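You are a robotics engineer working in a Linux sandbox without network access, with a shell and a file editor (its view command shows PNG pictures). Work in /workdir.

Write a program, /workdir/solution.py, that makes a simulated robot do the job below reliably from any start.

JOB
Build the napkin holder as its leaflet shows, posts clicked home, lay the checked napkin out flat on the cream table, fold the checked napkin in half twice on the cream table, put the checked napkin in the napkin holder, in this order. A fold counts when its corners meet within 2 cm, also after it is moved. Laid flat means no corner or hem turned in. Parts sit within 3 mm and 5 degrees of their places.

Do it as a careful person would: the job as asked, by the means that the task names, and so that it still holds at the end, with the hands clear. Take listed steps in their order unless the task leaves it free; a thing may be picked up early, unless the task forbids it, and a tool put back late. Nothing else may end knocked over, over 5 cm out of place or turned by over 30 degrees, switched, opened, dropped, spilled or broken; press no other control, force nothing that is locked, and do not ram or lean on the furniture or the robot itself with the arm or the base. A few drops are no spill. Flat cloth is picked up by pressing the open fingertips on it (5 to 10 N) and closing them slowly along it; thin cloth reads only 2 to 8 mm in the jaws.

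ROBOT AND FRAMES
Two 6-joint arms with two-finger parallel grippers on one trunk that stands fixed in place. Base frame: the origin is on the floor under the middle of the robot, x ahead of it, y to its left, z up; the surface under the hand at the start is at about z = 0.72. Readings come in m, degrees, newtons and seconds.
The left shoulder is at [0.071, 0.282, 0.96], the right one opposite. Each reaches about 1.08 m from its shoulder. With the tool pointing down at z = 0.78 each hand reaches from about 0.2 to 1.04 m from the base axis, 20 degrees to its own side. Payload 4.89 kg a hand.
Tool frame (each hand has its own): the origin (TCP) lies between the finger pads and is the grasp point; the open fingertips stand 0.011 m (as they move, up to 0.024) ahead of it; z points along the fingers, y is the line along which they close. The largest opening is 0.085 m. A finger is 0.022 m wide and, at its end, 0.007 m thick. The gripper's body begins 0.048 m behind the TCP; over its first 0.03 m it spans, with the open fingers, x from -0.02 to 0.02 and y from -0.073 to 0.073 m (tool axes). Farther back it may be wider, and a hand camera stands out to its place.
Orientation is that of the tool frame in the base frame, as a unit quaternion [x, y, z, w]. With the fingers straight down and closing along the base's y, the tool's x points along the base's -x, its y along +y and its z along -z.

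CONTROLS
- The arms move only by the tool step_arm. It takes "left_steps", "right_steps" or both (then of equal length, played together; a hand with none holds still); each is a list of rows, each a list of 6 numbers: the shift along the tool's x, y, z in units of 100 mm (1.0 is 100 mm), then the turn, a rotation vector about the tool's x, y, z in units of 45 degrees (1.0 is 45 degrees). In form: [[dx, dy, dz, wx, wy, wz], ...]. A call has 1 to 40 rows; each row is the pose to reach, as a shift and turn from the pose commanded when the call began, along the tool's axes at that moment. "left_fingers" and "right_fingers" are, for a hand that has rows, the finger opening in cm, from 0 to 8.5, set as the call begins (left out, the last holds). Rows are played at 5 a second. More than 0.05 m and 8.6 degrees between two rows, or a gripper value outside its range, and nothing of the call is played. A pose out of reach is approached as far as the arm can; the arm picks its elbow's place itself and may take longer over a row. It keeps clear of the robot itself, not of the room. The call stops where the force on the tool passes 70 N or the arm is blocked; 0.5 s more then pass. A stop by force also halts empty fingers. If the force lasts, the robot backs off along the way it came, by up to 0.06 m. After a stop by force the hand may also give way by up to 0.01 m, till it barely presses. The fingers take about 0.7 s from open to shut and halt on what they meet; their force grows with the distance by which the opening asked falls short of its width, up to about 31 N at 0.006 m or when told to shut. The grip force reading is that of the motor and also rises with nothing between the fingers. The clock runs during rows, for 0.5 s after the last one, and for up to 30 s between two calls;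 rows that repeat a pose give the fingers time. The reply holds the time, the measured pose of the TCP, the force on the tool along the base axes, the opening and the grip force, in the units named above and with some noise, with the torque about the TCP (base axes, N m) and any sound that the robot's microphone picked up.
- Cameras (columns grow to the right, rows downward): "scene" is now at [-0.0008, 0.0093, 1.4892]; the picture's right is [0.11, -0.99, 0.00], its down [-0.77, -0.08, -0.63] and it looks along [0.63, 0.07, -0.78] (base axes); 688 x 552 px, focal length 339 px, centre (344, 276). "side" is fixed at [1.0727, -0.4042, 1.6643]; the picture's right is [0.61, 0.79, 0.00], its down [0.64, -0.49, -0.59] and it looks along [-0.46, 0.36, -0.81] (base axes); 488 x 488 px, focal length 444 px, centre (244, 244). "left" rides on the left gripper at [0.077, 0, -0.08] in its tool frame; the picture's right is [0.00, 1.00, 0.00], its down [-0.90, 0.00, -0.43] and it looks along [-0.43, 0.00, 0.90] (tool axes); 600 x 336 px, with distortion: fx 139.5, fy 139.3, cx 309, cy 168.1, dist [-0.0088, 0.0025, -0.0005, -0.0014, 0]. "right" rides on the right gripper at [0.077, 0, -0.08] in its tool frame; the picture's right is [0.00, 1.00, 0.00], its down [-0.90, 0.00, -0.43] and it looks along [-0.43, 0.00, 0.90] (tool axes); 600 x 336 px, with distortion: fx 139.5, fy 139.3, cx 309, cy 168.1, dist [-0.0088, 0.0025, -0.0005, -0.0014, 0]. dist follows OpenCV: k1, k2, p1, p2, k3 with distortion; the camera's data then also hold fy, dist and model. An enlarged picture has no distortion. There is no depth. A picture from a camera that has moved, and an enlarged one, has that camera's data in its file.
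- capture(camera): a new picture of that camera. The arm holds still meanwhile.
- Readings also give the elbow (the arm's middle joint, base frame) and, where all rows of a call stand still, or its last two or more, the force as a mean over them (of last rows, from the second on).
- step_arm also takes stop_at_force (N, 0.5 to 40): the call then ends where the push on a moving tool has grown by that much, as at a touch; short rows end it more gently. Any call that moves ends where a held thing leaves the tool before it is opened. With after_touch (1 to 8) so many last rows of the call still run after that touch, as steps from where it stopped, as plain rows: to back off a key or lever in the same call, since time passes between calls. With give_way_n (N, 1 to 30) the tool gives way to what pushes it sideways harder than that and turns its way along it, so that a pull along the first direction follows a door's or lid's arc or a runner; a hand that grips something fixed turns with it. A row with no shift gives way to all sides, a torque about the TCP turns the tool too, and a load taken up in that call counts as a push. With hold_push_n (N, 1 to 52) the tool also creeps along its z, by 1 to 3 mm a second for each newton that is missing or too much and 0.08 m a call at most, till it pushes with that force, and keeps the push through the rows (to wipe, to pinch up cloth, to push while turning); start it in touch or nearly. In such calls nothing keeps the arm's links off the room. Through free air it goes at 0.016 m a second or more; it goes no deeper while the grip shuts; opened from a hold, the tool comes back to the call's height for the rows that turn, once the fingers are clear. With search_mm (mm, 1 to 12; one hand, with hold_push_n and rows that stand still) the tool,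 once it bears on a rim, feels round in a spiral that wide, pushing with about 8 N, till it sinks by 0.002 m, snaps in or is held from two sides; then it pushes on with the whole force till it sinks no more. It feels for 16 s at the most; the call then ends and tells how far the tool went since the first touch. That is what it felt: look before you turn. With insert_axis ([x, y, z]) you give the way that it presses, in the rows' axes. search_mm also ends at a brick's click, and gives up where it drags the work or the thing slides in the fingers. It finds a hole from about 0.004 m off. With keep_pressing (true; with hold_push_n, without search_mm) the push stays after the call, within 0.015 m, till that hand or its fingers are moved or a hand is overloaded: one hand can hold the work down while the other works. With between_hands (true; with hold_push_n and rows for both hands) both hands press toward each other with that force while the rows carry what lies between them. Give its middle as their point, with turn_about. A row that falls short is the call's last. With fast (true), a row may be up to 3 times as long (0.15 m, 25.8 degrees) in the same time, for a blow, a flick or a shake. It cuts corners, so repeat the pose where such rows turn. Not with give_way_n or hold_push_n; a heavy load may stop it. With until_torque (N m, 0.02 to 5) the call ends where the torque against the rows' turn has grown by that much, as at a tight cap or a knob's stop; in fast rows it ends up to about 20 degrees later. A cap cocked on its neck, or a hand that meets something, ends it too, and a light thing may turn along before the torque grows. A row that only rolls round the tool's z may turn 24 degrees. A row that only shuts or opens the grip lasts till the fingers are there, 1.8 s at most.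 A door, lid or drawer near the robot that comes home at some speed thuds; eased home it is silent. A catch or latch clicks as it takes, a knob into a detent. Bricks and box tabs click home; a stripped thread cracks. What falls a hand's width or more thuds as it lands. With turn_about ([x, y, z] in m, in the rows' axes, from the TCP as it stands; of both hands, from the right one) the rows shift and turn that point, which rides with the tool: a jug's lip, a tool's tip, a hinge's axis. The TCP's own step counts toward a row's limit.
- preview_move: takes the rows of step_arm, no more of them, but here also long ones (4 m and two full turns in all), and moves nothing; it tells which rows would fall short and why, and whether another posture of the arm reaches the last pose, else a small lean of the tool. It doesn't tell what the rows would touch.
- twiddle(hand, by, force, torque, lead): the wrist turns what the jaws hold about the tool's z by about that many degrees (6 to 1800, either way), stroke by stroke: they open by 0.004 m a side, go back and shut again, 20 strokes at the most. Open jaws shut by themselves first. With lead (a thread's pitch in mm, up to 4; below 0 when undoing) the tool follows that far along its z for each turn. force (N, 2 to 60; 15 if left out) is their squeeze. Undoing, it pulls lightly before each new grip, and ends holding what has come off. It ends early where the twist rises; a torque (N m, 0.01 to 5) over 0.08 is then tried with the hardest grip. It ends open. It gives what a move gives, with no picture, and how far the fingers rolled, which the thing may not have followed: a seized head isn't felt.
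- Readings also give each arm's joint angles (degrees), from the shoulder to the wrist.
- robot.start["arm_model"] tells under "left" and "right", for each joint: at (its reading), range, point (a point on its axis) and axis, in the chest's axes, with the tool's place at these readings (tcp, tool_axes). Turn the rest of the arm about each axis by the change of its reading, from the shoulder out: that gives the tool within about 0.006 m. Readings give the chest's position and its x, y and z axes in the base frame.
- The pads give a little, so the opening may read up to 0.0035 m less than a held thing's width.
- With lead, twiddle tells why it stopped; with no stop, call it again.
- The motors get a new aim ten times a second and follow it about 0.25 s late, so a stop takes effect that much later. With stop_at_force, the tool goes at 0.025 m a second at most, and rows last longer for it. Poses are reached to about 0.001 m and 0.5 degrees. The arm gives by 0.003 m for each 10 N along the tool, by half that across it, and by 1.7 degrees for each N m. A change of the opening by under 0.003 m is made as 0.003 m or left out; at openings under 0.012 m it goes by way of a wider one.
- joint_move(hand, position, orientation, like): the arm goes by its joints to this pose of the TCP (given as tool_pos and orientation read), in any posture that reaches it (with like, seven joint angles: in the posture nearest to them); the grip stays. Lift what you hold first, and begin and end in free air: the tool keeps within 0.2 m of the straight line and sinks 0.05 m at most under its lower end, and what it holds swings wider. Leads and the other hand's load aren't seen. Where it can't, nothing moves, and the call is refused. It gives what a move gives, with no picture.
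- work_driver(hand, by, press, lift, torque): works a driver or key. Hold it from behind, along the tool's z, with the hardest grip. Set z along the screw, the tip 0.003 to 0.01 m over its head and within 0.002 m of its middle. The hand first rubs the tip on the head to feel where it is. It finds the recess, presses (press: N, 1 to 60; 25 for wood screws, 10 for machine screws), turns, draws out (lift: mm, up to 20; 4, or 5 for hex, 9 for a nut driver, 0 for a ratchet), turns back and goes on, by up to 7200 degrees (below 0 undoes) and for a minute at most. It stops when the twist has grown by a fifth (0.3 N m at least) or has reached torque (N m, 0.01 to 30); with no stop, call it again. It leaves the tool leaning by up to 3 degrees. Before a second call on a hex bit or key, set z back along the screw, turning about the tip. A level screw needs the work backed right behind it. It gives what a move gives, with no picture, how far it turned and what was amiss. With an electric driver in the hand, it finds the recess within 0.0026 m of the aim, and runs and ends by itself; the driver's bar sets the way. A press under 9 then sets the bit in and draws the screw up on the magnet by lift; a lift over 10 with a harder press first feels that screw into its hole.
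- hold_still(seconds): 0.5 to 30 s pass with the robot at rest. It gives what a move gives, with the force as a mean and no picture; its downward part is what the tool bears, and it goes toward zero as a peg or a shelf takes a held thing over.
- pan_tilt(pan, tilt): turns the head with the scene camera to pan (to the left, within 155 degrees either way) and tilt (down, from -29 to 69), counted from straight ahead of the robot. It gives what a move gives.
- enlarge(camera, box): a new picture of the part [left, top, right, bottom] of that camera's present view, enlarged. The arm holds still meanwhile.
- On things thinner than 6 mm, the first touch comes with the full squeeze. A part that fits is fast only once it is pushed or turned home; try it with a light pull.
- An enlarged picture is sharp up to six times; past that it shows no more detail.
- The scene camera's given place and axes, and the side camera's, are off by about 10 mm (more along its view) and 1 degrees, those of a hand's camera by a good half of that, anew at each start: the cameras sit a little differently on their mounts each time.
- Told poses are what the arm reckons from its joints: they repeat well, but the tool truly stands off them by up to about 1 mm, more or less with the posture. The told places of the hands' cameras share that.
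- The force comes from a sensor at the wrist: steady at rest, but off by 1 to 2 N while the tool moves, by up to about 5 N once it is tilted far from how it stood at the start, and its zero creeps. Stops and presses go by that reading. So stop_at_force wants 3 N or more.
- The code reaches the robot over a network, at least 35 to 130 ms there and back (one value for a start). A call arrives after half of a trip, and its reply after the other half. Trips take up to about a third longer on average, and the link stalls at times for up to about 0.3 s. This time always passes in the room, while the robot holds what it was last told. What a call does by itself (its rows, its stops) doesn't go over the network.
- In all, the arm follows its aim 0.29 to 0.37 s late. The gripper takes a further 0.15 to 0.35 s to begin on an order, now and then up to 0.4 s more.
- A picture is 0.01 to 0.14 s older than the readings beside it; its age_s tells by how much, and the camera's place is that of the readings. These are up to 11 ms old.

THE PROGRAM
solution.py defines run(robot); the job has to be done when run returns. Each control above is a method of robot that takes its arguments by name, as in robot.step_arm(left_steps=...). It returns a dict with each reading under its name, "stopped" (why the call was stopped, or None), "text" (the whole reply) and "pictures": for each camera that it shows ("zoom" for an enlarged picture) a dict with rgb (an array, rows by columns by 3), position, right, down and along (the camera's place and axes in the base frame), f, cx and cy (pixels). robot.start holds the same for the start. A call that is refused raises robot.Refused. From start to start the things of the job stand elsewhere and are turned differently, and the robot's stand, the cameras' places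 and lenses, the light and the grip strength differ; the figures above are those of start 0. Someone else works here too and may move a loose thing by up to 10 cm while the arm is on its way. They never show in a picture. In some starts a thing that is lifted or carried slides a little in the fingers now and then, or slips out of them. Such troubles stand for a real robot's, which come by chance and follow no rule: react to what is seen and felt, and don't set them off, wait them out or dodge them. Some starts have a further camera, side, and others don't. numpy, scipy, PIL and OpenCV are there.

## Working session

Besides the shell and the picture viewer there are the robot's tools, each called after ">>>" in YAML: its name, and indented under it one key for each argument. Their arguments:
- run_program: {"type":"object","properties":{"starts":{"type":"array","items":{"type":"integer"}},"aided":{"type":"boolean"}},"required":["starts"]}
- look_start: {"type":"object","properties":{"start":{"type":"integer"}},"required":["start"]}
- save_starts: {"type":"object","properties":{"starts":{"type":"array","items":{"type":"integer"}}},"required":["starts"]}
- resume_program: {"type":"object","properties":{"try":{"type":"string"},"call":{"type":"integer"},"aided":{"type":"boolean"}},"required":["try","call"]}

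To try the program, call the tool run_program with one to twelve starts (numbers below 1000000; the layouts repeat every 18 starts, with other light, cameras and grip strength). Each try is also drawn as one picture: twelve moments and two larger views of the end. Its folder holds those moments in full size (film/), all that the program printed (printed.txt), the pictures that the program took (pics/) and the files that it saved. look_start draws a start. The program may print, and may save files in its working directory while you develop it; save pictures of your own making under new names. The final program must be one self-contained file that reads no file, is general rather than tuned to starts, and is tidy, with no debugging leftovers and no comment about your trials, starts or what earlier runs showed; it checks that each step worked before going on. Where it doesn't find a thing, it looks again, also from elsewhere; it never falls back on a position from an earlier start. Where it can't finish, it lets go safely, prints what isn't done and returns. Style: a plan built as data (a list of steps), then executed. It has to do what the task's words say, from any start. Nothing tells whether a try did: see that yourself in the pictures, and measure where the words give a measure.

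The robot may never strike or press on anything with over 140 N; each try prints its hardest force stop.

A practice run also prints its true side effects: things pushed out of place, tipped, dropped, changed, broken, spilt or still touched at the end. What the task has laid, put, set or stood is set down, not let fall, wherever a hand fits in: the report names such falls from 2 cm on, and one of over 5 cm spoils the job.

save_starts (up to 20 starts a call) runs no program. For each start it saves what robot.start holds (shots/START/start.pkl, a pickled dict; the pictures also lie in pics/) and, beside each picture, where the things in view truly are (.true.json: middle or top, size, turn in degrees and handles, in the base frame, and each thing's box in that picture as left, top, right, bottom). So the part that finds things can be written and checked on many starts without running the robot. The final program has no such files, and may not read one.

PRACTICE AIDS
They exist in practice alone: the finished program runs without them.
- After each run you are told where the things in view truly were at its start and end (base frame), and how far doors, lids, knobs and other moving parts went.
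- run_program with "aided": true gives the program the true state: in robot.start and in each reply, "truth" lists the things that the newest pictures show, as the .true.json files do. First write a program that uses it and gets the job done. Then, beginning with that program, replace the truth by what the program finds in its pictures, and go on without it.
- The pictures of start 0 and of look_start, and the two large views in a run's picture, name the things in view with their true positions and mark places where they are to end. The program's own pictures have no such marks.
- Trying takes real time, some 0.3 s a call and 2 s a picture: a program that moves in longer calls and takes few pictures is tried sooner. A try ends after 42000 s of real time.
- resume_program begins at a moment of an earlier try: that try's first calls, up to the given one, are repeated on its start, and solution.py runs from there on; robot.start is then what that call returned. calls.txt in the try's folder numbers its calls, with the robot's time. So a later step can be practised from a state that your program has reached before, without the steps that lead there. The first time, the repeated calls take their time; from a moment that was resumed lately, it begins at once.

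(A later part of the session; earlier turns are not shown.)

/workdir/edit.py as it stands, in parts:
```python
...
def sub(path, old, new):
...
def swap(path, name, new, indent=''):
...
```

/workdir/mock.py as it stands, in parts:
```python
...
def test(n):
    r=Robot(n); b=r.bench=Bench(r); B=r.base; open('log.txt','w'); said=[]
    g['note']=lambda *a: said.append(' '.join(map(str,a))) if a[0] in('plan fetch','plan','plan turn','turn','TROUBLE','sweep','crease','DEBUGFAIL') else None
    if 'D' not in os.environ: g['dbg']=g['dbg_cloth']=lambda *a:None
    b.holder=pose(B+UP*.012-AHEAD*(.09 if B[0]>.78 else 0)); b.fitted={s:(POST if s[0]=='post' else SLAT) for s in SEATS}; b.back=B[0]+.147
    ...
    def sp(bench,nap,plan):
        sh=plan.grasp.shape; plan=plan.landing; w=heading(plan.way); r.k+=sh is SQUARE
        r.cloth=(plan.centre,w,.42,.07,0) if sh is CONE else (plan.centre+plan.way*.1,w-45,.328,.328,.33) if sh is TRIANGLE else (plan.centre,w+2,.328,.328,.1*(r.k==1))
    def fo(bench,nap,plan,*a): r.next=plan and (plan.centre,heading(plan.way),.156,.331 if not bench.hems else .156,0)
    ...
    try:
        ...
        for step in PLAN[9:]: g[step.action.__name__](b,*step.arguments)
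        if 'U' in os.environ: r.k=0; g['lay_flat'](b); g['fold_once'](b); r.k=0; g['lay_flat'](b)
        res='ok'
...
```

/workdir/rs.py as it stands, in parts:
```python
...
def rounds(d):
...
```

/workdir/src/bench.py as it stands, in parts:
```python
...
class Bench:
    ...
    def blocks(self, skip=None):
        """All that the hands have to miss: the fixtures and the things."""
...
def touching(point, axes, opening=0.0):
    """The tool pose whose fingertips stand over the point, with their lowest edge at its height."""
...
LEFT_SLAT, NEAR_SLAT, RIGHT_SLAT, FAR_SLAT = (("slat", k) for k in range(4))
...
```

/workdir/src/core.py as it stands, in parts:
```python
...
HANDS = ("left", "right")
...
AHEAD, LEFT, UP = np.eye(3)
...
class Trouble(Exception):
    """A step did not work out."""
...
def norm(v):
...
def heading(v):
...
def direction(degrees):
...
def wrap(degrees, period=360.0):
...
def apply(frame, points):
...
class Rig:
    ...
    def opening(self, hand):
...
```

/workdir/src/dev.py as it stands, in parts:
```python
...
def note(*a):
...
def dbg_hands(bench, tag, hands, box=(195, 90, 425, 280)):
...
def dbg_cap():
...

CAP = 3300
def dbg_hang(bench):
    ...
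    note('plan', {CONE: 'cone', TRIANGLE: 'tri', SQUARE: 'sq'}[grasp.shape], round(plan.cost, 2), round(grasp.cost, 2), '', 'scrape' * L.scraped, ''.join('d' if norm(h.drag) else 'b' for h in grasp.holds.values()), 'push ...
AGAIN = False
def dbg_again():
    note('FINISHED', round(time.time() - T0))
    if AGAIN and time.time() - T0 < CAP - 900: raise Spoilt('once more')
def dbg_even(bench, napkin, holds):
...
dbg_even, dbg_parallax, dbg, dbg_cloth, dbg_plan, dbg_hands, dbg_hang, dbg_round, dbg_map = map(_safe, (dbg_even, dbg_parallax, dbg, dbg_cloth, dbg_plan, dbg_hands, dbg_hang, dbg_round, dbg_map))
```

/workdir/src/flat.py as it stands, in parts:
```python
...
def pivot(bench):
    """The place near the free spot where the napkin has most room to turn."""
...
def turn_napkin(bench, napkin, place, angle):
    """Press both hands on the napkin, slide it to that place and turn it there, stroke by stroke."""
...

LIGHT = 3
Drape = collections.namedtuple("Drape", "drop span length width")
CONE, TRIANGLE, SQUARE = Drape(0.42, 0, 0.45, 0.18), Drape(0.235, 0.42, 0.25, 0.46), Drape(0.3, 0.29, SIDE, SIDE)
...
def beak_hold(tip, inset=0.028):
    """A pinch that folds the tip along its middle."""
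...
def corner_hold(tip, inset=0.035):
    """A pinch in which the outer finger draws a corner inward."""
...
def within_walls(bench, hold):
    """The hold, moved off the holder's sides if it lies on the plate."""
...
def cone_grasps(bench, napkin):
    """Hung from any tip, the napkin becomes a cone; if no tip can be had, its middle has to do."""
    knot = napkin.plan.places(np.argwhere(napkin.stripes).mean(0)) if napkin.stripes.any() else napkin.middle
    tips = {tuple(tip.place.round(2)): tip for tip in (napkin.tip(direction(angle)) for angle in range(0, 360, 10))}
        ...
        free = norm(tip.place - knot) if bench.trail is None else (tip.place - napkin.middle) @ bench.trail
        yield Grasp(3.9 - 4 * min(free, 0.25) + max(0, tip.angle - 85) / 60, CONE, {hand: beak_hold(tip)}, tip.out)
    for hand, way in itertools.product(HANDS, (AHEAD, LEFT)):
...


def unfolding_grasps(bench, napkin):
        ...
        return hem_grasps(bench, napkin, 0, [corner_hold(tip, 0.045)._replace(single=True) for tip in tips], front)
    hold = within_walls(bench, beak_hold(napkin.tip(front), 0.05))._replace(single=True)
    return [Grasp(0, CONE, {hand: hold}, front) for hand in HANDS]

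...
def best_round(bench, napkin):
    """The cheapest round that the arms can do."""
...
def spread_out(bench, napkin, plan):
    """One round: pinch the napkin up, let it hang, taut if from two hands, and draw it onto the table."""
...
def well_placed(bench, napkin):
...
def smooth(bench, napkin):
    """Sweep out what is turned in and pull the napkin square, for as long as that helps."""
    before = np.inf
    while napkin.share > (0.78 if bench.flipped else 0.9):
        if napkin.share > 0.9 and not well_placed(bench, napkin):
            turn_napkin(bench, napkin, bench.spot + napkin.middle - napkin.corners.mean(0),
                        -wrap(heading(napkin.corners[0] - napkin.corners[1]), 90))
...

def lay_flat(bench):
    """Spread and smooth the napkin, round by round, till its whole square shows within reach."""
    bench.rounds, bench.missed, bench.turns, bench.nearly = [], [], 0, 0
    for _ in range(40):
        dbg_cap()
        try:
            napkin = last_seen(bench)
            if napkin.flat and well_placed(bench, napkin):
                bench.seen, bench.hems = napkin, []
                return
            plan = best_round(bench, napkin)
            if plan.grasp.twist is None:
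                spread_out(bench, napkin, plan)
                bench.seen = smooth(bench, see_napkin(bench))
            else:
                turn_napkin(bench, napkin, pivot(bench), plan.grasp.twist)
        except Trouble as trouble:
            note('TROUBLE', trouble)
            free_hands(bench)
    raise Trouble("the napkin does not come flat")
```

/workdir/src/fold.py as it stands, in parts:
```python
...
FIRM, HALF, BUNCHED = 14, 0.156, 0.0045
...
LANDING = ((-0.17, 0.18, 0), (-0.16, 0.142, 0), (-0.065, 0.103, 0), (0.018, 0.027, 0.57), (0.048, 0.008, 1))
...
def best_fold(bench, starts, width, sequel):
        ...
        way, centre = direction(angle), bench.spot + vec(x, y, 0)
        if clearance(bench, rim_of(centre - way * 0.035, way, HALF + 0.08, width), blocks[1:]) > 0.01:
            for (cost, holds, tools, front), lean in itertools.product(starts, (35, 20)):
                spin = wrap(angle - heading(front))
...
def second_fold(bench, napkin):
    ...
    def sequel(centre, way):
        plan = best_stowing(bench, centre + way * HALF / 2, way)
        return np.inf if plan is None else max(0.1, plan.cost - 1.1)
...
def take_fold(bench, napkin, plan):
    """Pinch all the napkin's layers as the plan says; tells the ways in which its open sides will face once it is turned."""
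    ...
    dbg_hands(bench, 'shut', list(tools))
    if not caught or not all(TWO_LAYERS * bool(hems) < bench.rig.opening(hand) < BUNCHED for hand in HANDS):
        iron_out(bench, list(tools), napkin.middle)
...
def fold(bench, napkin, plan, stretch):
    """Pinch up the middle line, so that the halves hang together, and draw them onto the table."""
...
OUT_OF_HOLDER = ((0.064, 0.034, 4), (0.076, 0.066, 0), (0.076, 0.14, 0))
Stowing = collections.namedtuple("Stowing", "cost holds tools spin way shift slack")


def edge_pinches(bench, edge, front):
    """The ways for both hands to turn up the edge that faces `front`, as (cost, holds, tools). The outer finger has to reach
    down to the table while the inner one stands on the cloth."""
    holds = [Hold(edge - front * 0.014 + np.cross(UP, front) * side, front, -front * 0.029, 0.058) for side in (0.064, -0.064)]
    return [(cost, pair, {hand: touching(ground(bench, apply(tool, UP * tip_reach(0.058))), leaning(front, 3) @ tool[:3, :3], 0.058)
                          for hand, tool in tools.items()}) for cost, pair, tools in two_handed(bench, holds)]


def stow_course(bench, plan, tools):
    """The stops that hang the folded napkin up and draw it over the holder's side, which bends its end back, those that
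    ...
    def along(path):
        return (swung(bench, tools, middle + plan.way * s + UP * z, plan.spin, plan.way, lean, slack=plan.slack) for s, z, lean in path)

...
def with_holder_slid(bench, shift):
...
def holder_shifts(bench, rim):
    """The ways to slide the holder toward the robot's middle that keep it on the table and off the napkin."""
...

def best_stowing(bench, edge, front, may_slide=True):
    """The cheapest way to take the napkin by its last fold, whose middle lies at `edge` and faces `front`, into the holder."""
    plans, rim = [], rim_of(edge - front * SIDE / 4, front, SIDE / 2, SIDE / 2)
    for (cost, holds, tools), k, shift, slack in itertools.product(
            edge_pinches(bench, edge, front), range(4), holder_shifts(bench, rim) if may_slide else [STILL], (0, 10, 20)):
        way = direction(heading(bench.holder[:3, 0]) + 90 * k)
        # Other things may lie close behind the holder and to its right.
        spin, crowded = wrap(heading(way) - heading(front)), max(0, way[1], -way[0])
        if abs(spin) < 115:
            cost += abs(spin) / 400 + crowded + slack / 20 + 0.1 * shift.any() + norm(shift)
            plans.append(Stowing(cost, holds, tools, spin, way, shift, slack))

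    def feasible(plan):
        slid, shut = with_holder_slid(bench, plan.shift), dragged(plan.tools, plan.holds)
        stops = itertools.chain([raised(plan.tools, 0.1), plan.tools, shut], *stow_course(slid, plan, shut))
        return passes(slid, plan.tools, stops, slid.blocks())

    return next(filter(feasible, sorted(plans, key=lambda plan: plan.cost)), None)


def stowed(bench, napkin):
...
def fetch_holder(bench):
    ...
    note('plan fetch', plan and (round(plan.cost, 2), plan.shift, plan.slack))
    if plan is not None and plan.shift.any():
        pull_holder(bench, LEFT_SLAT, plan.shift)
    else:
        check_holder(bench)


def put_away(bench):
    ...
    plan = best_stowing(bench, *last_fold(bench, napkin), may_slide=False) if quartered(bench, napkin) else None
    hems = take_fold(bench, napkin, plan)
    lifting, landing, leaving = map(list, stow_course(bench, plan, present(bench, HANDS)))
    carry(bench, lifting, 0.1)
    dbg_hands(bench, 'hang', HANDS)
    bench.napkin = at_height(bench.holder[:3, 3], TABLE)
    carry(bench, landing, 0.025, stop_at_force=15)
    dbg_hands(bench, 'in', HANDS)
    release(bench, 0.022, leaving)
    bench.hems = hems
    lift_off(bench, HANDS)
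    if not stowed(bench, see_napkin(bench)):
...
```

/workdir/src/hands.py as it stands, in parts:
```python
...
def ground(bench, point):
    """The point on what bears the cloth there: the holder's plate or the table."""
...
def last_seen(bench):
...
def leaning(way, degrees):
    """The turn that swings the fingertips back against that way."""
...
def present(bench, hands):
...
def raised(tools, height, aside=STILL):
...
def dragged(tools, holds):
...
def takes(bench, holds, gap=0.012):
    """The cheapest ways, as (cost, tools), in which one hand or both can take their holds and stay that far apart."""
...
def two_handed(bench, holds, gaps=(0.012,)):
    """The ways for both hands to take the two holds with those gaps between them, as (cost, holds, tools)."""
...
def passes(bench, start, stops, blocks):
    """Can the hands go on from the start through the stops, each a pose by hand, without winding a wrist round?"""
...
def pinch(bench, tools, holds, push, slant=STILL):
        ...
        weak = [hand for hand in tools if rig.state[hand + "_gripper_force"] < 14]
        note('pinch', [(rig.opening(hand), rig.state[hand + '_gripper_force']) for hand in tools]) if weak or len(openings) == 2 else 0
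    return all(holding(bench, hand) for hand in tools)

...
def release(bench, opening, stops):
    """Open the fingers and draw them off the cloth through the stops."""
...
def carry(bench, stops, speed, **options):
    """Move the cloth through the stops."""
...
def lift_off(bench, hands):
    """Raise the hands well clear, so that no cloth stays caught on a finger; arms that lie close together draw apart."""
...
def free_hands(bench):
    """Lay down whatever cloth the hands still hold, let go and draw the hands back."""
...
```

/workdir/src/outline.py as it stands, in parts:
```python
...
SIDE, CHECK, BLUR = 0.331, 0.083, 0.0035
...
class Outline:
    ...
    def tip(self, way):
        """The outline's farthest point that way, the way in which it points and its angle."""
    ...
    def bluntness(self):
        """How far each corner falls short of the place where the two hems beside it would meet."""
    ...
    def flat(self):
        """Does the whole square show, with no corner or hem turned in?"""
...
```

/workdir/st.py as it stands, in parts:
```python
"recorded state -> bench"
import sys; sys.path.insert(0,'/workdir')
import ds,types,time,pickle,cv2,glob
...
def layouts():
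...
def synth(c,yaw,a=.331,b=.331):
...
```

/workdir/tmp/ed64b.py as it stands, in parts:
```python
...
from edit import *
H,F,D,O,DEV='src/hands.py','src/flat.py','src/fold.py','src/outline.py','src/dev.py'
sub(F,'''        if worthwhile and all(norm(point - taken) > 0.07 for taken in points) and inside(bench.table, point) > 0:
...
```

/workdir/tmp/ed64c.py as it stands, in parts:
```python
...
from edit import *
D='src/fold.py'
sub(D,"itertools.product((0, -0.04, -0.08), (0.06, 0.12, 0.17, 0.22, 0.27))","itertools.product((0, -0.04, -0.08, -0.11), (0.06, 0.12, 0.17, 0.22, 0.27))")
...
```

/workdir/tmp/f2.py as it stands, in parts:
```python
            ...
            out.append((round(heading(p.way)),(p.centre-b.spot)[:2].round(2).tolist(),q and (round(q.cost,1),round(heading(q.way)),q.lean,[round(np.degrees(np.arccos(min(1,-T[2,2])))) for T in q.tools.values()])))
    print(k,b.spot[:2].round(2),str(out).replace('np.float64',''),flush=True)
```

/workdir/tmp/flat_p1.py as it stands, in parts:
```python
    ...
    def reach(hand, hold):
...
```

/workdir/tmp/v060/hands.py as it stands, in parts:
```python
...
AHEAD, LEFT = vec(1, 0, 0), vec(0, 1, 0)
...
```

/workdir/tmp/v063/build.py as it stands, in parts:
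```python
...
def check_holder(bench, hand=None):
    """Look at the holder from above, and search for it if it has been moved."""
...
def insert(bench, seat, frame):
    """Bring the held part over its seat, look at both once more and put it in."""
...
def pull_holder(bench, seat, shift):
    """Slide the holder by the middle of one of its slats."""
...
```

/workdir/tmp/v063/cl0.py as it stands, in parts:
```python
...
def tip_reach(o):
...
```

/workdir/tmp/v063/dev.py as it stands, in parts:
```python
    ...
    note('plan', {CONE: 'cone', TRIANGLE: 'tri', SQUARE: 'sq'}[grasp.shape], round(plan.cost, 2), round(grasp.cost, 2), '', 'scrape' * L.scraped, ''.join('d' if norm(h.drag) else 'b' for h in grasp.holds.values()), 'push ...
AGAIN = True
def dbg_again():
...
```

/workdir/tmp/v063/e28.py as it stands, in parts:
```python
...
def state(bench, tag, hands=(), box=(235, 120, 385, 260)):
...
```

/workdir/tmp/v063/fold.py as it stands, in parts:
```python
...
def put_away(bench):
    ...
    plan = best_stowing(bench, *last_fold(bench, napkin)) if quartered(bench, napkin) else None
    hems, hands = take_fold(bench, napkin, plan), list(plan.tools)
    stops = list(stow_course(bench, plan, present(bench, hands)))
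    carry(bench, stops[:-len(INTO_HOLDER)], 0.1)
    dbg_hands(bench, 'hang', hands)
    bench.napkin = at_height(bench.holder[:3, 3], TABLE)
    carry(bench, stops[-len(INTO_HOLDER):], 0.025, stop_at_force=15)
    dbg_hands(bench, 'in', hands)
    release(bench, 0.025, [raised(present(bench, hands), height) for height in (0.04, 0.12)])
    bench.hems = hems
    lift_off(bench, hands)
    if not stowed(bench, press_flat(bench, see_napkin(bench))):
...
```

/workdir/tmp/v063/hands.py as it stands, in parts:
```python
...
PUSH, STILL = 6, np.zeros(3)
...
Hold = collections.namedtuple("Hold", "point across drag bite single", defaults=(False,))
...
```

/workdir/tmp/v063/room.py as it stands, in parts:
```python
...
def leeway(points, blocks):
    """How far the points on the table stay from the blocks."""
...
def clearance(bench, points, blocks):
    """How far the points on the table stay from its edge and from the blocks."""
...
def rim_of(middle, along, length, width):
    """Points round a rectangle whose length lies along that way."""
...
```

```bash
cd /workdir; cat > tmp/ed64d.py <<'E'
import sys; sys.path.insert(0,'/workdir')
from edit import *
D='src/fold.py'
swap(D,'edge_pinches','''def edge_pinches(bench, edge, front):
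    """The ways to turn up the edge that faces `front`, as (cost, holds, tools). The layers keep together best in two hands.
    The outer finger has to reach down to the table while the inner one stands on the cloth."""
    middle, *ends = (Hold(edge - front * 0.014 + np.cross(UP, front) * side, front, -front * 0.029, 0.058) for side in (0, 0.064, -0.064))
    ways = two_handed(bench, ends, (0.012, 0.045)) + [(cost + 4, {hand: middle}, tools) for hand in HANDS
                                                      for cost, tools in takes(bench, {hand: middle})]
    return [(cost, holds, {hand: touching(ground(bench, apply(tool, UP * tip_reach(middle.bite))), leaning(front, 3) @ tool[:3, :3], middle.bite)
                           for hand, tool in tools.items()}) for cost, holds, tools in ways]
''')
sub(D,"else [STILL], (0, 10, 20)):","else [STILL], (0, 10, 20, 30)):")
sub(D,"< BUNCHED for hand in HANDS)","< BUNCHED for hand in tools)")
sub(D,'''    hems = take_fold(bench, napkin, plan)
    lifting, landing, leaving = map(list, stow_course(bench, plan, present(bench, HANDS)))
    carry(bench, lifting, 0.1)
    dbg_hands(bench, 'hang', HANDS)''','''    hems, hands = take_fold(bench, napkin, plan), list(plan.tools)
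    lifting, landing, leaving = map(list, stow_course(bench, plan, present(bench, hands)))
    carry(bench, lifting, 0.1)
    dbg_hands(bench, 'hang', hands)''')
sub(D,'''    dbg_hands(bench, 'in', HANDS)
    release(bench, 0.022, leaving)
    bench.hems = hems
    lift_off(bench, HANDS)''','''    dbg_hands(bench, 'in', hands)
    release(bench, 0.022, leaving)
    bench.hems = hems
    lift_off(bench, hands)''')
E
python3 tmp/ed64d.py; cat > tmp/r65.py <<'E'
import sys; sys.path.insert(0,'/workdir')
from st import *
B=layouts(); rng=np.random.default_rng(0)
for k in map(int,sys.argv[1:]):
    b=B[k]; b.hems=[LEFT]; t=time.time()
    p=second_fold(b,synth(b.spot,0,.331,.165))
    if p is None: print(k,None); continue
    print(k,'fold2',round(p.cost,2),round(p.spin),round(heading(p.way)),(p.centre-b.spot)[:2].round(2),p.lean,round(time.time()-t,1),'s')
    for i in range(3):
        fr=direction(heading(p.way)+rng.normal()*3); e=p.centre+p.way*.085+np.r_[rng.normal(size=2)*.006,0]
        s=best_stowing(b,e,fr); s2=s and best_stowing(with_holder_slid(b,s.shift+np.r_[rng.normal(size=2)*.003,0]),e,fr,False)
        print('    ',*[x and (round(x.cost,2),len(x.tools),x.shift[:2].tolist(),x.slack,round(heading(x.way))) for x in (s,s2)])
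E
(python3 tmp/r65.py 2 1 7 0 14 > tmp/m1.txt 2>&1 & python3 tmp/r65.py 13 10 9 5 > tmp/m2.txt 2>&1; wait); cat tmp/m1.txt tmp/m2.txt | sed 's/np.float64//g'
```

```text
2 fold2 1.54 0 0 [0. 0.] 35 38.6 s
     ((2.18), 2, [0.0, 0.17], 10, -1) ((1.51), 2, [0.0, 0.0], 10, -1)
     ((2.18), 2, [0.0, 0.17], 10, -1) ((1.51), 2, [0.0, 0.0], 10, -1)
     ((2.18), 2, [0.0, 0.17], 10, -1) ((1.51), 2, [0.0, 0.0], 10, -1)
1 fold2 0.74 0 0 [ 0.   -0.05] 35 28.7 s
     ((1.78), 2, [-0.11, 0.12], 10, 0) ((1.02), 2, [0.0, 0.0], 0, 0)
     ((1.78), 2, [-0.11, 0.12], 10, 0) ((1.02), 2, [0.0, 0.0], 0, 0)
     ((1.78), 2, [-0.11, 0.12], 10, 0) ((1.01), 2, [0.0, 0.0], 0, 0)
7 fold2 1.02 30 30 [-0.08  0.  ] 35 1.1 s
     ((1.1), 2, [0.0, 0.0], 0, 0) ((1.1), 2, [0.0, 0.0], 0, 0)
     ((1.12), 2, [0.0, 0.0], 0, 0) ((1.12), 2, [0.0, 0.0], 0, 0)
     ((1.1), 2, [0.0, 0.0], 0, 0) ((1.1), 2, [0.0, 0.0], 0, 0)
0 fold2 0.6 0 0 [0. 0.] 35 1.7 s
     ((1.24), 2, [-0.04, 0.12], 0, -1) ((1.01), 2, [0.0, 0.0], 0, -1)
     ((1.24), 2, [-0.04, 0.12], 0, -1) ((1.01), 2, [0.0, 0.0], 0, -1)
     ((1.24), 2, [-0.04, 0.12], 0, -1) ((1.01), 2, [0.0, 0.0], 0, -1)
14 fold2 0.65 0 0 [0. 0.] 35 4.0 s
     ((1.3), 2, [-0.04, 0.17], 0, 0) ((1.13), 2, [0.0, 0.0], 0, 0)
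     ((1.29), 2, [-0.04, 0.17], 0, 0) ((1.14), 2, [0.0, 0.0], 0, 0)
     ((1.29), 2, [-0.04, 0.17], 0, 0) ((1.14), 2, [0.0, 0.0], 0, 0)
13 fold2 2.4 0 0 [0. 0.] 20 39.6 s
     ((2.28), 2, [0.0, 0.17], 20, 0) ((3.07), 2, [0.0, 0.0], 20, 0)
     None None
     ((2.29), 2, [0.0, 0.17], 20, 0) ((2.49), 2, [0.0, 0.0], 20, 0)
10 fold2 1.17 0 0 [0. 0.] 35 84.0 s
     ((2.3), 2, [-0.08, 0.17], 20, 0) ((2.01), 2, [0.0, 0.0], 20, 0)
     ((2.3), 2, [-0.08, 0.17], 20, 0) ((2.01), 2, [0.0, 0.0], 20, 0)
     ((1.81), 2, [-0.11, 0.17], 10, 0) ((1.51), 2, [0.0, 0.0], 10, 0)
9 fold2 0.56 0 0 [0. 0.] 35 1.6 s
     ((1.01), 2, [0.0, 0.0], 0, -1) ((1.01), 2, [0.0, 0.0], 0, -1)
     ((1.17), 2, [0.0, 0.06], 0, -1) ((1.01), 2, [0.0, 0.0], 0, -1)
     ((1.18), 2, [0.0, 0.06], 0, -1) ((1.02), 2, [0.0, 0.0], 0, -1)
5 fold2 0.68 0 0 [0. 0.] 35 11.0 s
     ((1.26), 2, [-0.08, 0.12], 0, -1) ((1.02), 2, [0.0, 0.0], 0, -1)
     ((1.33), 2, [-0.11, 0.17], 0, -1) ((1.03), 2, [0.0, 0.0], 0, -1)
     ((1.32), 2, [-0.11, 0.17], 0, -1) ((1.02), 2, [0.0, 0.0], 0, -1)
```

```bash
cd /workdir; cat > tmp/ed64e.py <<'E'
import sys; sys.path.insert(0,'/workdir')
from edit import *
D='src/fold.py'
swap(D,'best_stowing','''def best_stowing(bench, edge, front, may_slide=True):
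    """The cheapest way to take the napkin by its last fold, whose middle lies at `edge` and faces `front`, into the holder."""
    plans, rim = [], rim_of(edge - front * SIDE / 4, front, SIDE / 2, SIDE / 2)
    for (cost, holds, tools), k, shift in itertools.product(
            edge_pinches(bench, edge, front), range(4), holder_shifts(bench, rim) if may_slide else [STILL]):
        way = direction(heading(bench.holder[:3, 0]) + 90 * k)
        stretch = max(norm((bench.holder[:3, 3] + shift + way * 0.07 - bench.rig.arms[hand].root)[:2]) for hand in tools)
        # Other things may lie close behind the holder and to its right.
        spin, crowded = wrap(heading(way) - heading(front)), max(0, way[1], -way[0])
        if abs(spin) < 115:
            cost += abs(spin) / 200 + 1.5 * crowded + 0.1 * shift.any() + norm(shift) + 6 * max(0, stretch - 0.93)
            plans.append(Stowing(cost, holds, tools, spin, way, shift))

    def feasible(plan):
        slid, shut = with_holder_slid(bench, plan.shift), dragged(plan.tools, plan.holds)
        stops = itertools.chain([raised(plan.tools, 0.1), plan.tools, shut], *stow_course(slid, plan, shut))
        return passes(slid, plan.tools, stops, slid.blocks())

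    return next(filter(feasible, sorted(plans, key=lambda plan: plan.cost)), None)
''')
sub(D,"spin way shift slack\")","spin way shift\")")
sub(D,"slack=plan.slack)","slack=30)")
sub(D,'''        if clearance(bench, rim_of(centre - way * 0.035, way, HALF + 0.08, width), blocks[1:]) > 0.01:
''','''        foot = rim_of(centre + way * LANDING[0][0], way, 0, width)
        if min(clearance(bench, rim_of(centre, way, HALF + 0.01, width), blocks[1:]), leeway(foot, blocks[1:])) > 0.01:
''')
sub(D,"plan = best_stowing(bench, centre + way * HALF / 2, way)","plan = best_stowing(bench, centre + way * (HALF / 2 + 0.02), way)")
E
python3 tmp/ed64e.py; sed -i 's/x.slack,//' tmp/r65.py; (python3 tmp/r65.py 2 1 7 0 14 16 > tmp/m1.txt 2>&1 & python3 tmp/r65.py 13 10 9 5 4 > tmp/m2.txt 2>&1; wait); cat tmp/m1.txt tmp/m2.txt | sed 's/np.float64//g'
```

```text
2 fold2 0.87 0 0 [-0.04  0.06] 35 10.8 s
     ((1.37), 2, [0.0, 0.22], -1) ((1.06), 2, [0.0, 0.0], -1)
     ((1.37), 2, [0.0, 0.22], -1) ((1.06), 2, [0.0, 0.0], -1)
     ((1.37), 2, [0.0, 0.22], -1) ((1.06), 2, [0.0, 0.0], -1)
1 fold2 0.68 0 0 [0. 0.] 35 4.6 s
     ((1.33), 2, [-0.11, 0.17], 0) ((1.03), 2, [0.0, 0.0], 0)
     ((1.32), 2, [-0.11, 0.17], 0) ((1.02), 2, [0.0, 0.0], 0)
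     ((1.32), 2, [-0.11, 0.17], 0) ((1.02), 2, [0.0, 0.0], 0)
7 fold2 1.02 30 30 [-0.08  0.  ] 35 1.2 s
     ((1.17), 2, [0.0, 0.0], 0) ((1.17), 2, [0.0, 0.0], 0)
     ((1.2), 2, [0.0, 0.0], 0) ((1.2), 2, [0.0, 0.0], 0)
     ((1.16), 2, [0.0, 0.0], 0) ((1.16), 2, [0.0, 0.0], 0)
0 fold2 0.57 0 0 [0. 0.] 35 1.5 s
     ((1.21), 2, [-0.08, 0.06], -1) ((1.01), 2, [0.0, 0.0], -1)
     ((1.22), 2, [-0.08, 0.06], -1) ((1.02), 2, [0.0, 0.0], -1)
     ((1.22), 2, [-0.08, 0.06], -1) ((1.02), 2, [0.0, 0.0], -1)
14 fold2 0.65 0 0 [0. 0.] 35 3.1 s
     ((1.3), 2, [0.0, 0.17], 0) ((1.08), 2, [0.0, 0.0], 0)
     ((1.3), 2, [0.0, 0.17], 0) ((1.08), 2, [0.0, 0.0], 0)
     ((1.29), 2, [0.0, 0.17], 0) ((1.07), 2, [0.0, 0.0], 0)
16 fold2 0.72 0 0 [-0.08  0.  ] 35 5.2 s
     ((1.03), 2, [0.0, 0.0], 0) ((1.03), 2, [0.0, 0.0], 0)
     ((1.01), 2, [0.0, 0.0], 0) ((1.01), 2, [0.0, 0.0], 0)
     ((1.02), 2, [0.0, 0.0], 0) ((1.02), 2, [0.0, 0.0], 0)
13 fold2 1.13 0 0 [-0.08  0.06] 35 8.5 s
     ((1.57), 2, [0.0, 0.22], 0) ((1.26), 2, [0.0, 0.0], 0)
     ((1.57), 2, [0.0, 0.22], 0) ((1.26), 2, [0.0, 0.0], 0)
     ((1.58), 2, [0.0, 0.22], 0) ((1.27), 2, [0.0, 0.0], 0)
10 fold2 0.95 0 0 [-0.04  0.06] 35 17.1 s
     ((1.45), 2, [-0.11, 0.22], 0) ((1.1), 2, [0.0, 0.0], 0)
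     ((1.44), 2, [-0.11, 0.22], 0) ((1.09), 2, [0.0, 0.0], 0)
     ((1.44), 2, [-0.11, 0.22], 0) ((1.09), 2, [0.0, 0.0], 0)
9 fold2 0.56 0 0 [0. 0.] 35 1.5 s
     ((1.18), 2, [0.0, 0.06], -1) ((1.02), 2, [0.0, 0.0], -1)
     ((1.18), 2, [0.0, 0.06], -1) ((1.02), 2, [0.0, 0.0], -1)
     ((1.19), 2, [0.0, 0.06], -1) ((1.03), 2, [0.0, 0.0], -1)
5 fold2 0.64 0 0 [0. 0.] 35 2.9 s
     ((1.28), 2, [-0.11, 0.12], -1) ((1.02), 2, [0.0, 0.0], -1)
     ((1.29), 2, [-0.11, 0.12], -1) ((1.05), 2, [0.0, 0.0], -1)
     ((1.29), 2, [-0.11, 0.12], -1) ((1.02), 2, [0.0, 0.0], -1)
4 fold2 0.64 0 0 [-0.04  0.  ] 35 2.7 s
     ((1.18), 2, [-0.04, 0.06], -1) ((1.01), 2, [0.0, 0.0], -1)
     ((1.18), 2, [-0.04, 0.06], -1) ((1.02), 2, [0.0, 0.0], -1)
     ((1.19), 2, [-0.04, 0.06], -1) ((1.01), 2, [0.0, 0.0], -1)
```

```bash
cd /workdir; sed -i 's/stretch - 0.93/stretch - 0.91/' src/fold.py; cat > tmp/sg.py <<'E'
import sys,re,glob
run=sys.argv[1]
for d in sorted(glob.glob(f'runs/{run}_start*'),key=lambda d:int(d.split('start')[1].split('_')[0])):
    L=open(d+'/log.txt').read().split('\n'); plan=''; out=[]; share=0
    for i,l in enumerate(L):
        if l.startswith('   >> plan'): plan=' '.join(x for x in l.split()[2:8] if x.isalpha() and x not in('push','scrape'))
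        m=re.match(r'   >> cloth .* a=([\d.]+)',l)
        if m: share=float(m[1])
        if re.search(r"'hold_push_n': [0-4](\.\d+)?,",l) and "_fingers': 0.8" in l:
            F=lambda s:re.search(r'F\[.*?, .*?, (.*?)\]',s)[1]
            o=next(x for x in L[i:] if '>> pinch' in x)
            out.append(f"{plan}@{share:.2f} F0={F(L[i-3])} F={F(l)} o={re.search(r'0[.][0-9]+',o)[0]}")
    print(d.split('start')[1],' | '.join(out))
E
python3 tmp/sg.py 063; grep -h -A6 'STEP make room' runs/063_start96/log.txt >/dev/null; awk '/>> room/{f=1} f&&/step_arm/{print; n++} n>9{exit}' runs/063_start96/log.txt | cut -c1-200
```

```text
96 sq db@0.47 F0=-0.4 F=3.8 o=0.0019 | cone b@0.25 F0=0.9 F=3.8 o=0.0019 | sq db@0.44 F0=0.1 F=4.1 o=0.0019 | cone b@0.26 F0=-0.3 F=3.0 o=0.0019 | sq bd@0.46 F0=-0.2 F=2.6 o=0.0024 | sq bb@0.46 F0=-0.3 F=2.8 o=0.0019 | sq db@0.47 F0=0.8 F=3.2 o=0.0029
97 sq bd@0.49 F0=0.4 F=3.2 o=0.0016 | cone b@0.24 F0=0.7 F=3.2 o=0.0023 | cone b@0.24 F0=1.0 F=3.1 o=0.0023 | cone b@0.24 F0=0.9 F=3.2 o=0.0023 | cone b@0.24 F0=0.7 F=1.6 o=0.0023 | cone b@0.24 F0=0.7 F=3.3 o=0.0029 | cone b@0.24 F0=0.5 F=2.9 o=0.0029 | cone b@0.24 F0=0.7 F=3.3 o=0.0029 | cone b@0.24 F0=0.8 F=3.1 o=0.0029 | cone b@0.24 F0=0.9 F=3.2 o=0.0023 | cone b@0.24 F0=-0.1 F=3.6 o=0.0029
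98 sq bd@0.51 F0=0.5 F=2.7 o=0.0021 | sq bd@0.50 F0=0.0 F=3.4 o=0.0021 | cone b@0.31 F0=0.6 F=3.3 o=0.0023 | cone b@0.31 F0=0.1 F=2.9 o=0.0027 | cone b@0.31 F0=0.1 F=2.6 o=0.0124 | cone b@0.31 F0=0.5 F=3.0 o=0.0023 | cone b@0.31 F0=0.5 F=3.1 o=0.0021 | sq db@0.49 F0=0.5 F=3.2 o=0.0027 | sq bb@0.49 F0=0.3 F=4.4 o=0.0021
99 sq db@0.49 F0=-0.2 F=1.2 o=0.0016 | cone b@0.26 F0=-0.1 F=3.6 o=0.0023 | cone b@0.26 F0=-0.2 F=3.4 o=0.0029 | cone b@0.26 F0=-0.3 F=3.7 o=0.0023 | cone b@0.26 F0=-0.3 F=3.8 o=0.0072 | cone b@0.26 F0=-0.6 F=3.8 o=0.0029 | cone b@0.26 F0=-0.1 F=3.2 o=0.0029 | cone b@0.26 F0=0.2 F=2.7 o=0.0029 | cone b@0.26 F0=-0.1 F=3.0 o=0.0029 | cone b@0.26 F0=0.3 F=2.5 o=0.0029 | cone b@0.26 F0=0.1 F=3.0 o=0.0032 | cone b@0.26 F0=0.0 F=3.1 o=0.0068 | cone b@0.26 F0=0.2 F=2.6 o=0.0032 | sq db@0.48 F0=0.5 F=3.4 o=0.0029 | sq bb@0.48 F0=0.1 F=3.3 o=0.002
100 sq db@0.52 F0=0.5 F=2.7 o=0.0015 | cone b@0.27 F0=0.1 F=3.0 o=0.002 | sq db@0.47 F0=0.1 F=3.4 o=0.0025 | sq bd@0.42 F0=0.6 F=3.3 o=0.0032 | sq bb@0.42 F0=0.1 F=3.3 o=0.002
101 sq bd@0.49 F0=0.8 F=3.8 o=0.0028 | sq bb@0.49 F0=0.5 F=3.3 o=0.002 | cone b@0.30 F0=0.2 F=4.3 o=0.0017 | sq db@0.54 F0=0.2 F=3.0 o=0.0017 | cone b@0.28 F0=0.7 F=3.2 o=0.0025 | cone b@0.28 F0=0.5 F=2.7 o=0.0028 | cone b@0.28 F0=0.2 F=3.0 o=0.0028 | cone b@0.28 F0=0.5 F=3.1 o=0.0028 | cone b@0.28 F0=0.4 F=2.8 o=0.0028 | cone b@0.28 F0=0.6 F=3.4 o=0.0031 | cone b@0.28 F0=0.3 F=3.2 o=0.0031 | cone b@0.28 F0=0.3 F=2.9 o=0.0031 | cone b@0.28 F0=0.6 F=3.2 o=0.0031 | cone b@0.28 F0=0.8 F=3.2 o=0.0036
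102 sq bd@0.44 F0=-0.3 F=3.3 o=0.0081 | sq bb@0.44 F0=0.0 F=3.6 o=0.0029 | sq bd@0.44 F0=-0.2 F=3.2 o=0.002 | cone b@0.27 F0=-0.3 F=3.7 o=0.0023 | cone b@0.27 F0=-0.1 F=2.5 o=0.0023 | cone b@0.27 F0=-0.1 F=3.9 o=0.0035 | cone b@0.27 F0=-0.3 F=3.3 o=0.0035 | cone b@0.27 F0=-0.1 F=3.3 o=0.0041 | cone b@0.27 F0=0.1 F=4.1 o=0.0035 | cone b@0.27 F0=-0.1 F=4.2 o=0.0035 | cone b@0.27 F0=-1.2 F=1.9 o=0.0035 | cone b@0.27 F0=-0.9 F=3.8 o=0.0041 | cone b@0.27 F0=-0.2 F=2.0 o=0.0035 | cone b@0.27 F0=-0.1 F=3.9 o=0.0035
103 sq bd@0.45 F0=-0.7 F=2.5 o=0.0016 | sq bd@0.41 F0=-1.6 F=2.7 o=0.0028 | sq bb@0.41 F0=-1.7 F=3.2 o=0.0024 | sq bd@0.41 F0=-1.9 F=2.9 o=0.0016 | sq db@0.48 F0=1.3 F=3.8 o=0.0028
104 sq db@0.46 F0=0.5 F=2.8 o=0.0023 | sq bb@0.46 F0=0.3 F=2.9 o=0.0016 | sq db@0.49 F0=-0.3 F=3.7 o=0.002
105 cone b@0.26 F0=-0.1 F=2.9 o=0.0024 | cone b@0.26 F0=-0.1 F=2.5 o=0.0027 | cone b@0.26 F0=0.4 F=4.2 o=0.0027 | cone b@0.26 F0=-0.2 F=2.4 o=0.0027 | cone b@0.26 F0=0.8 F=3.0 o=0.0027 | cone b@0.26 F0=0.3 F=2.8 o=0.0032 | cone b@0.26 F0=0.2 F=3.3 o=0.0032 | cone b@0.26 F0=0.6 F=3.2 o=0.0027 | cone b@0.26 F0=0.3 F=3.3 o=0.0032 | cone b@0.26 F0=0.7 F=3.1 o=0.0032
106 sq bd@0.51 F0=0.3 F=2.9 o=0.0 | sq bb@0.51 F0=0.2 F=3.0 o=0.0025 | sq bd@0.51 F0=0.2 F=3.9 o=0.0019
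107 cone b@0.29 F0=0.2 F=2.6 o=0.003 | cone b@0.29 F0=0.1 F=2.2 o=0.003 | cone b@0.29 F0=0.0 F=4.2 o=0.0037 | cone b@0.29 F0=0.4 F=2.6 o=0.0037 | cone b@0.29 F0=0.0 F=2.9 o=0.0041 | cone b@0.29 F0=0.1 F=3.4 o=0.0041 | cone b@0.29 F0=-0.4 F=3.2 o=0.0041 | cone b@0.29 F0=0.0 F=2.6 o=0.0041 | cone b@0.29 F0=0.2 F=2.9 o=0.0041 | cone b@0.29 F0=0.4 F=4.2 o=0.0041 | cone b@0.29 F0=0.1 F=2.6 o=0.0037 | cone b@0.29 F0=0.5 F=2.8 o=0.0041 | cone b@0.29 F0=0.1 F=3.4 o=0.0037 | cone b@0.29 F0=0.4 F=3.0 o=0.0022
#247 t=383.8 real=433 step_arm {'left_steps': 13} | l [0.3291, 0.7505, 1.0783] F[-0.8, -0.3, -0.8] o=0.0852 g=0.1 
#248 t=387.9 real=436 step_arm {'right_steps': 16, 'right_fingers': 8.5} | r [0.6891, -0.0843, 1.0189] F[-0.7, 0.4, 0.1] o=0.0852 g=0.1 
#250 t=389.9 real=438 step_arm {'right_steps': 5, 'right_fingers': 2.3} | r [0.6409, -0.2156, 0.8338] F[0.5, 0.0, -0.4] o=0.0233 g=0.1 
#251 t=392.4 real=443 step_arm {'right_steps': 4, 'right_fingers': 2.3} | r [0.6409, -0.2135, 0.8146] F[-0.7, 0.0, 0.3] o=0.0233 g=0.1 
#252 t=394.7 real=444 step_arm {'stop_at_force': 8, 'right_steps': 4} | r [0.6399, -0.2146, 0.774] F[-0.3, 0.1, -0.2] o=0.0233 g=0.0 
#253 t=396.4 real=447 step_arm {'right_steps': 2, 'right_fingers': 0.0} | r [0.6399, -0.2147, 0.7738] F[-0.5, 0.0, -0.1] o=0.012 g=31.9 
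#254 t=402.0 real=460 step_arm {'right_steps': 24} | r [0.6096, -0.4904, 0.773] F[1.2, 10.6, 0.0] o=0.012 g=31.6 
#255 t=404.1 real=463 step_arm {'right_steps': 3, 'right_fingers': 2.3} | r [0.6096, -0.4903, 0.773] F[0.0, 0.8, 0.0] o=0.0228 g=0.1 
#256 t=405.5 real=464 step_arm {'right_steps': 3} | r [0.609, -0.4944, 0.8338] F[-0.3, 0.8, -0.9] o=0.0228 g=0.0 
#257 t=407.2 real=465 step_arm {'right_steps': 5, 'right_fingers': 8.5} | r [0.6619, -0.3763, 1.018] F[-0.5, 0.3, -1.4] o=0.0852 g=0.0 
```

```bash
cd /workdir; cat > tmp/ed64f.py <<'E'
import sys; sys.path.insert(0,'/workdir')
from edit import *
H,F,D,O,DEV='src/hands.py','src/flat.py','src/fold.py','src/outline.py','src/dev.py'
sub(D,"0.1 * shift.any()","0.15 * np.count_nonzero(shift)")
sub(D,'''    if plan is not None and plan.shift.any():
        pull_holder(bench, LEFT_SLAT, plan.shift)
    else:
        check_holder(bench)
''','''    if plan is None or not plan.shift.any():
        return check_holder(bench)
    for seat, way in ((NEAR_SLAT, AHEAD), (LEFT_SLAT, LEFT)):
        if plan.shift @ way:
            pull_holder(bench, seat, plan.shift * way)
''')
sub(F,"LIGHT = 3\n","LIGHT = 1.7\n")
sub(F,'''    hold = within_walls(bench, beak_hold(napkin.tip(front), 0.05))._replace(single=True)
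''','''    tip, misses = napkin.tip(front), len(bench.missed)
    holds = corner_hold(tip), beak_hold(tip, 0.06), corner_hold(tip, 0.1), beak_hold(tip, 0.12)
    hold = within_walls(bench, holds[misses % 4])._replace(single=misses < 4)
''')
sub(F,'''    """Hung from any tip, the napkin becomes a cone; if no tip can be had, its middle has to do."""
''','''    """Hung from any tip, the napkin becomes a cone; if no tip can be had, its middle has to do. Where cones do not open
    it, its layers have to be parted."""
    single = bench.rounds[-2:] == [CONE, CONE] and len(bench.missed) < 3
''')
sub(F,"CONE, {hand: beak_hold(tip)}, tip.out)","CONE, {hand: beak_hold(tip)._replace(single=single)}, tip.out)")
swap(F,'lay_flat','''def lay_flat(bench):
    """Spread and smooth the napkin, round by round, till its whole square shows within reach."""
    bench.rounds, bench.missed, bench.turns, bench.nearly, smoothed = [], [], 0, 0, None
    for _ in range(40):
        dbg_cap()
        try:
            napkin = last_seen(bench)
            if smoothed != len(bench.rounds):
                smoothed = len(bench.rounds)
                napkin = smooth(bench, napkin)
            if napkin.flat and well_placed(bench, napkin):
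                bench.seen, bench.hems, bench.flipped = napkin, [], False
                return
            plan = best_round(bench, napkin)
            if plan.grasp.twist is None:
                spread_out(bench, napkin, plan)
            else:
                turn_napkin(bench, napkin, pivot(bench), plan.grasp.twist)
        except Trouble as trouble:
            note('TROUBLE', trouble)
            free_hands(bench)
    raise Trouble("the napkin does not come flat")
''')
sub(F,'''    while napkin.share > (0.78 if bench.flipped else 0.9):
''','''    while napkin.share > (0.78 if bench.flipped else 0.9):
        note('blunt', (1000 * napkin.bluntness()).round(), napkin.flat, 'flipped' * bool(bench.flipped))
''')
sub(DEV,"AGAIN = False","AGAIN = True"); sub(DEV,"CAP = 3300","CAP = 3400"); sub(DEV,"CAP - 900","CAP - 500")
sub(H,'''        note('pinch', [(rig.opening(hand), rig.state[hand + '_gripper_force']) for hand in tools]) if weak or len(openings) == 2 else 0
''','''        note('weak', [(rig.opening(hand), rig.state[hand + '_gripper_force']) for hand in weak]) if weak else 0
    note('pinch', [(rig.opening(hand), rig.state[hand + '_gripper_force']) for hand in tools])
''')
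# mock: a tuck that stays until the napkin is flipped
sub('mock.py',"(plan.centre,w+2,.328,.328,.1*(r.k==1))","(plan.centre,w+2,.328,.328,.1*(r.k==1) if 'F' not in os.environ else .05*(r.k<=3))")
sub('mock.py',"if a[0] in('plan fetch',","if a[0] in('blunt','plan fetch',")
E
python3 tmp/ed64f.py; (F=1 N=40 python3 mock.py 0 > tmp/m1.txt 2>&1 &  U=1 N=14 python3 mock.py 13 > tmp/m2.txt 2>&1; wait); cat tmp/m1.txt tmp/m2.txt | cut -c1-170
```

```text
Traceback (most recent call last):
  File "/workdir/mock.py", line 87, in <module>
    for n in map(int,sys.argv[1:]) if sys.argv[1:] else BASES: test(n)
                                                               ~~~~^^^
  File "/workdir/mock.py", line 79, in test
    for step in PLAN[9:]: g[step.action.__name__](b,*step.arguments)
                          ~~~~~~~~~~~~~~~~~~~~~~~^^^^^^^^^^^^^^^^^^^
  File "/workdir/mock.py", line 63, in w
    r.stage=name; before(*a); x=o(*a); after(*a); r.stage='after '+name; return x
                                ~^^^^
  File "fold.py", line 275, in put_away
  File "fold.py", line 265, in fetch_holder
AttributeError: 'Stowing' object has no attribute 'slack'
Traceback (most recent call last):
  File "/workdir/mock.py", line 87, in <module>
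    for n in map(int,sys.argv[1:]) if sys.argv[1:] else BASES: test(n)
                                                               ~~~~^^^
  File "/workdir/mock.py", line 79, in test
    for step in PLAN[9:]: g[step.action.__name__](b,*step.arguments)
                          ~~~~~~~~~~~~~~~~~~~~~~~^^^^^^^^^^^^^^^^^^^
  File "/workdir/mock.py", line 63, in w
    r.stage=name; before(*a); x=o(*a); after(*a); r.stage='after '+name; return x
                                ~^^^^
  File "fold.py", line 275, in put_away
  File "fold.py", line 265, in fetch_holder
AttributeError: 'Stowing' object has no attribute 'slack'
```

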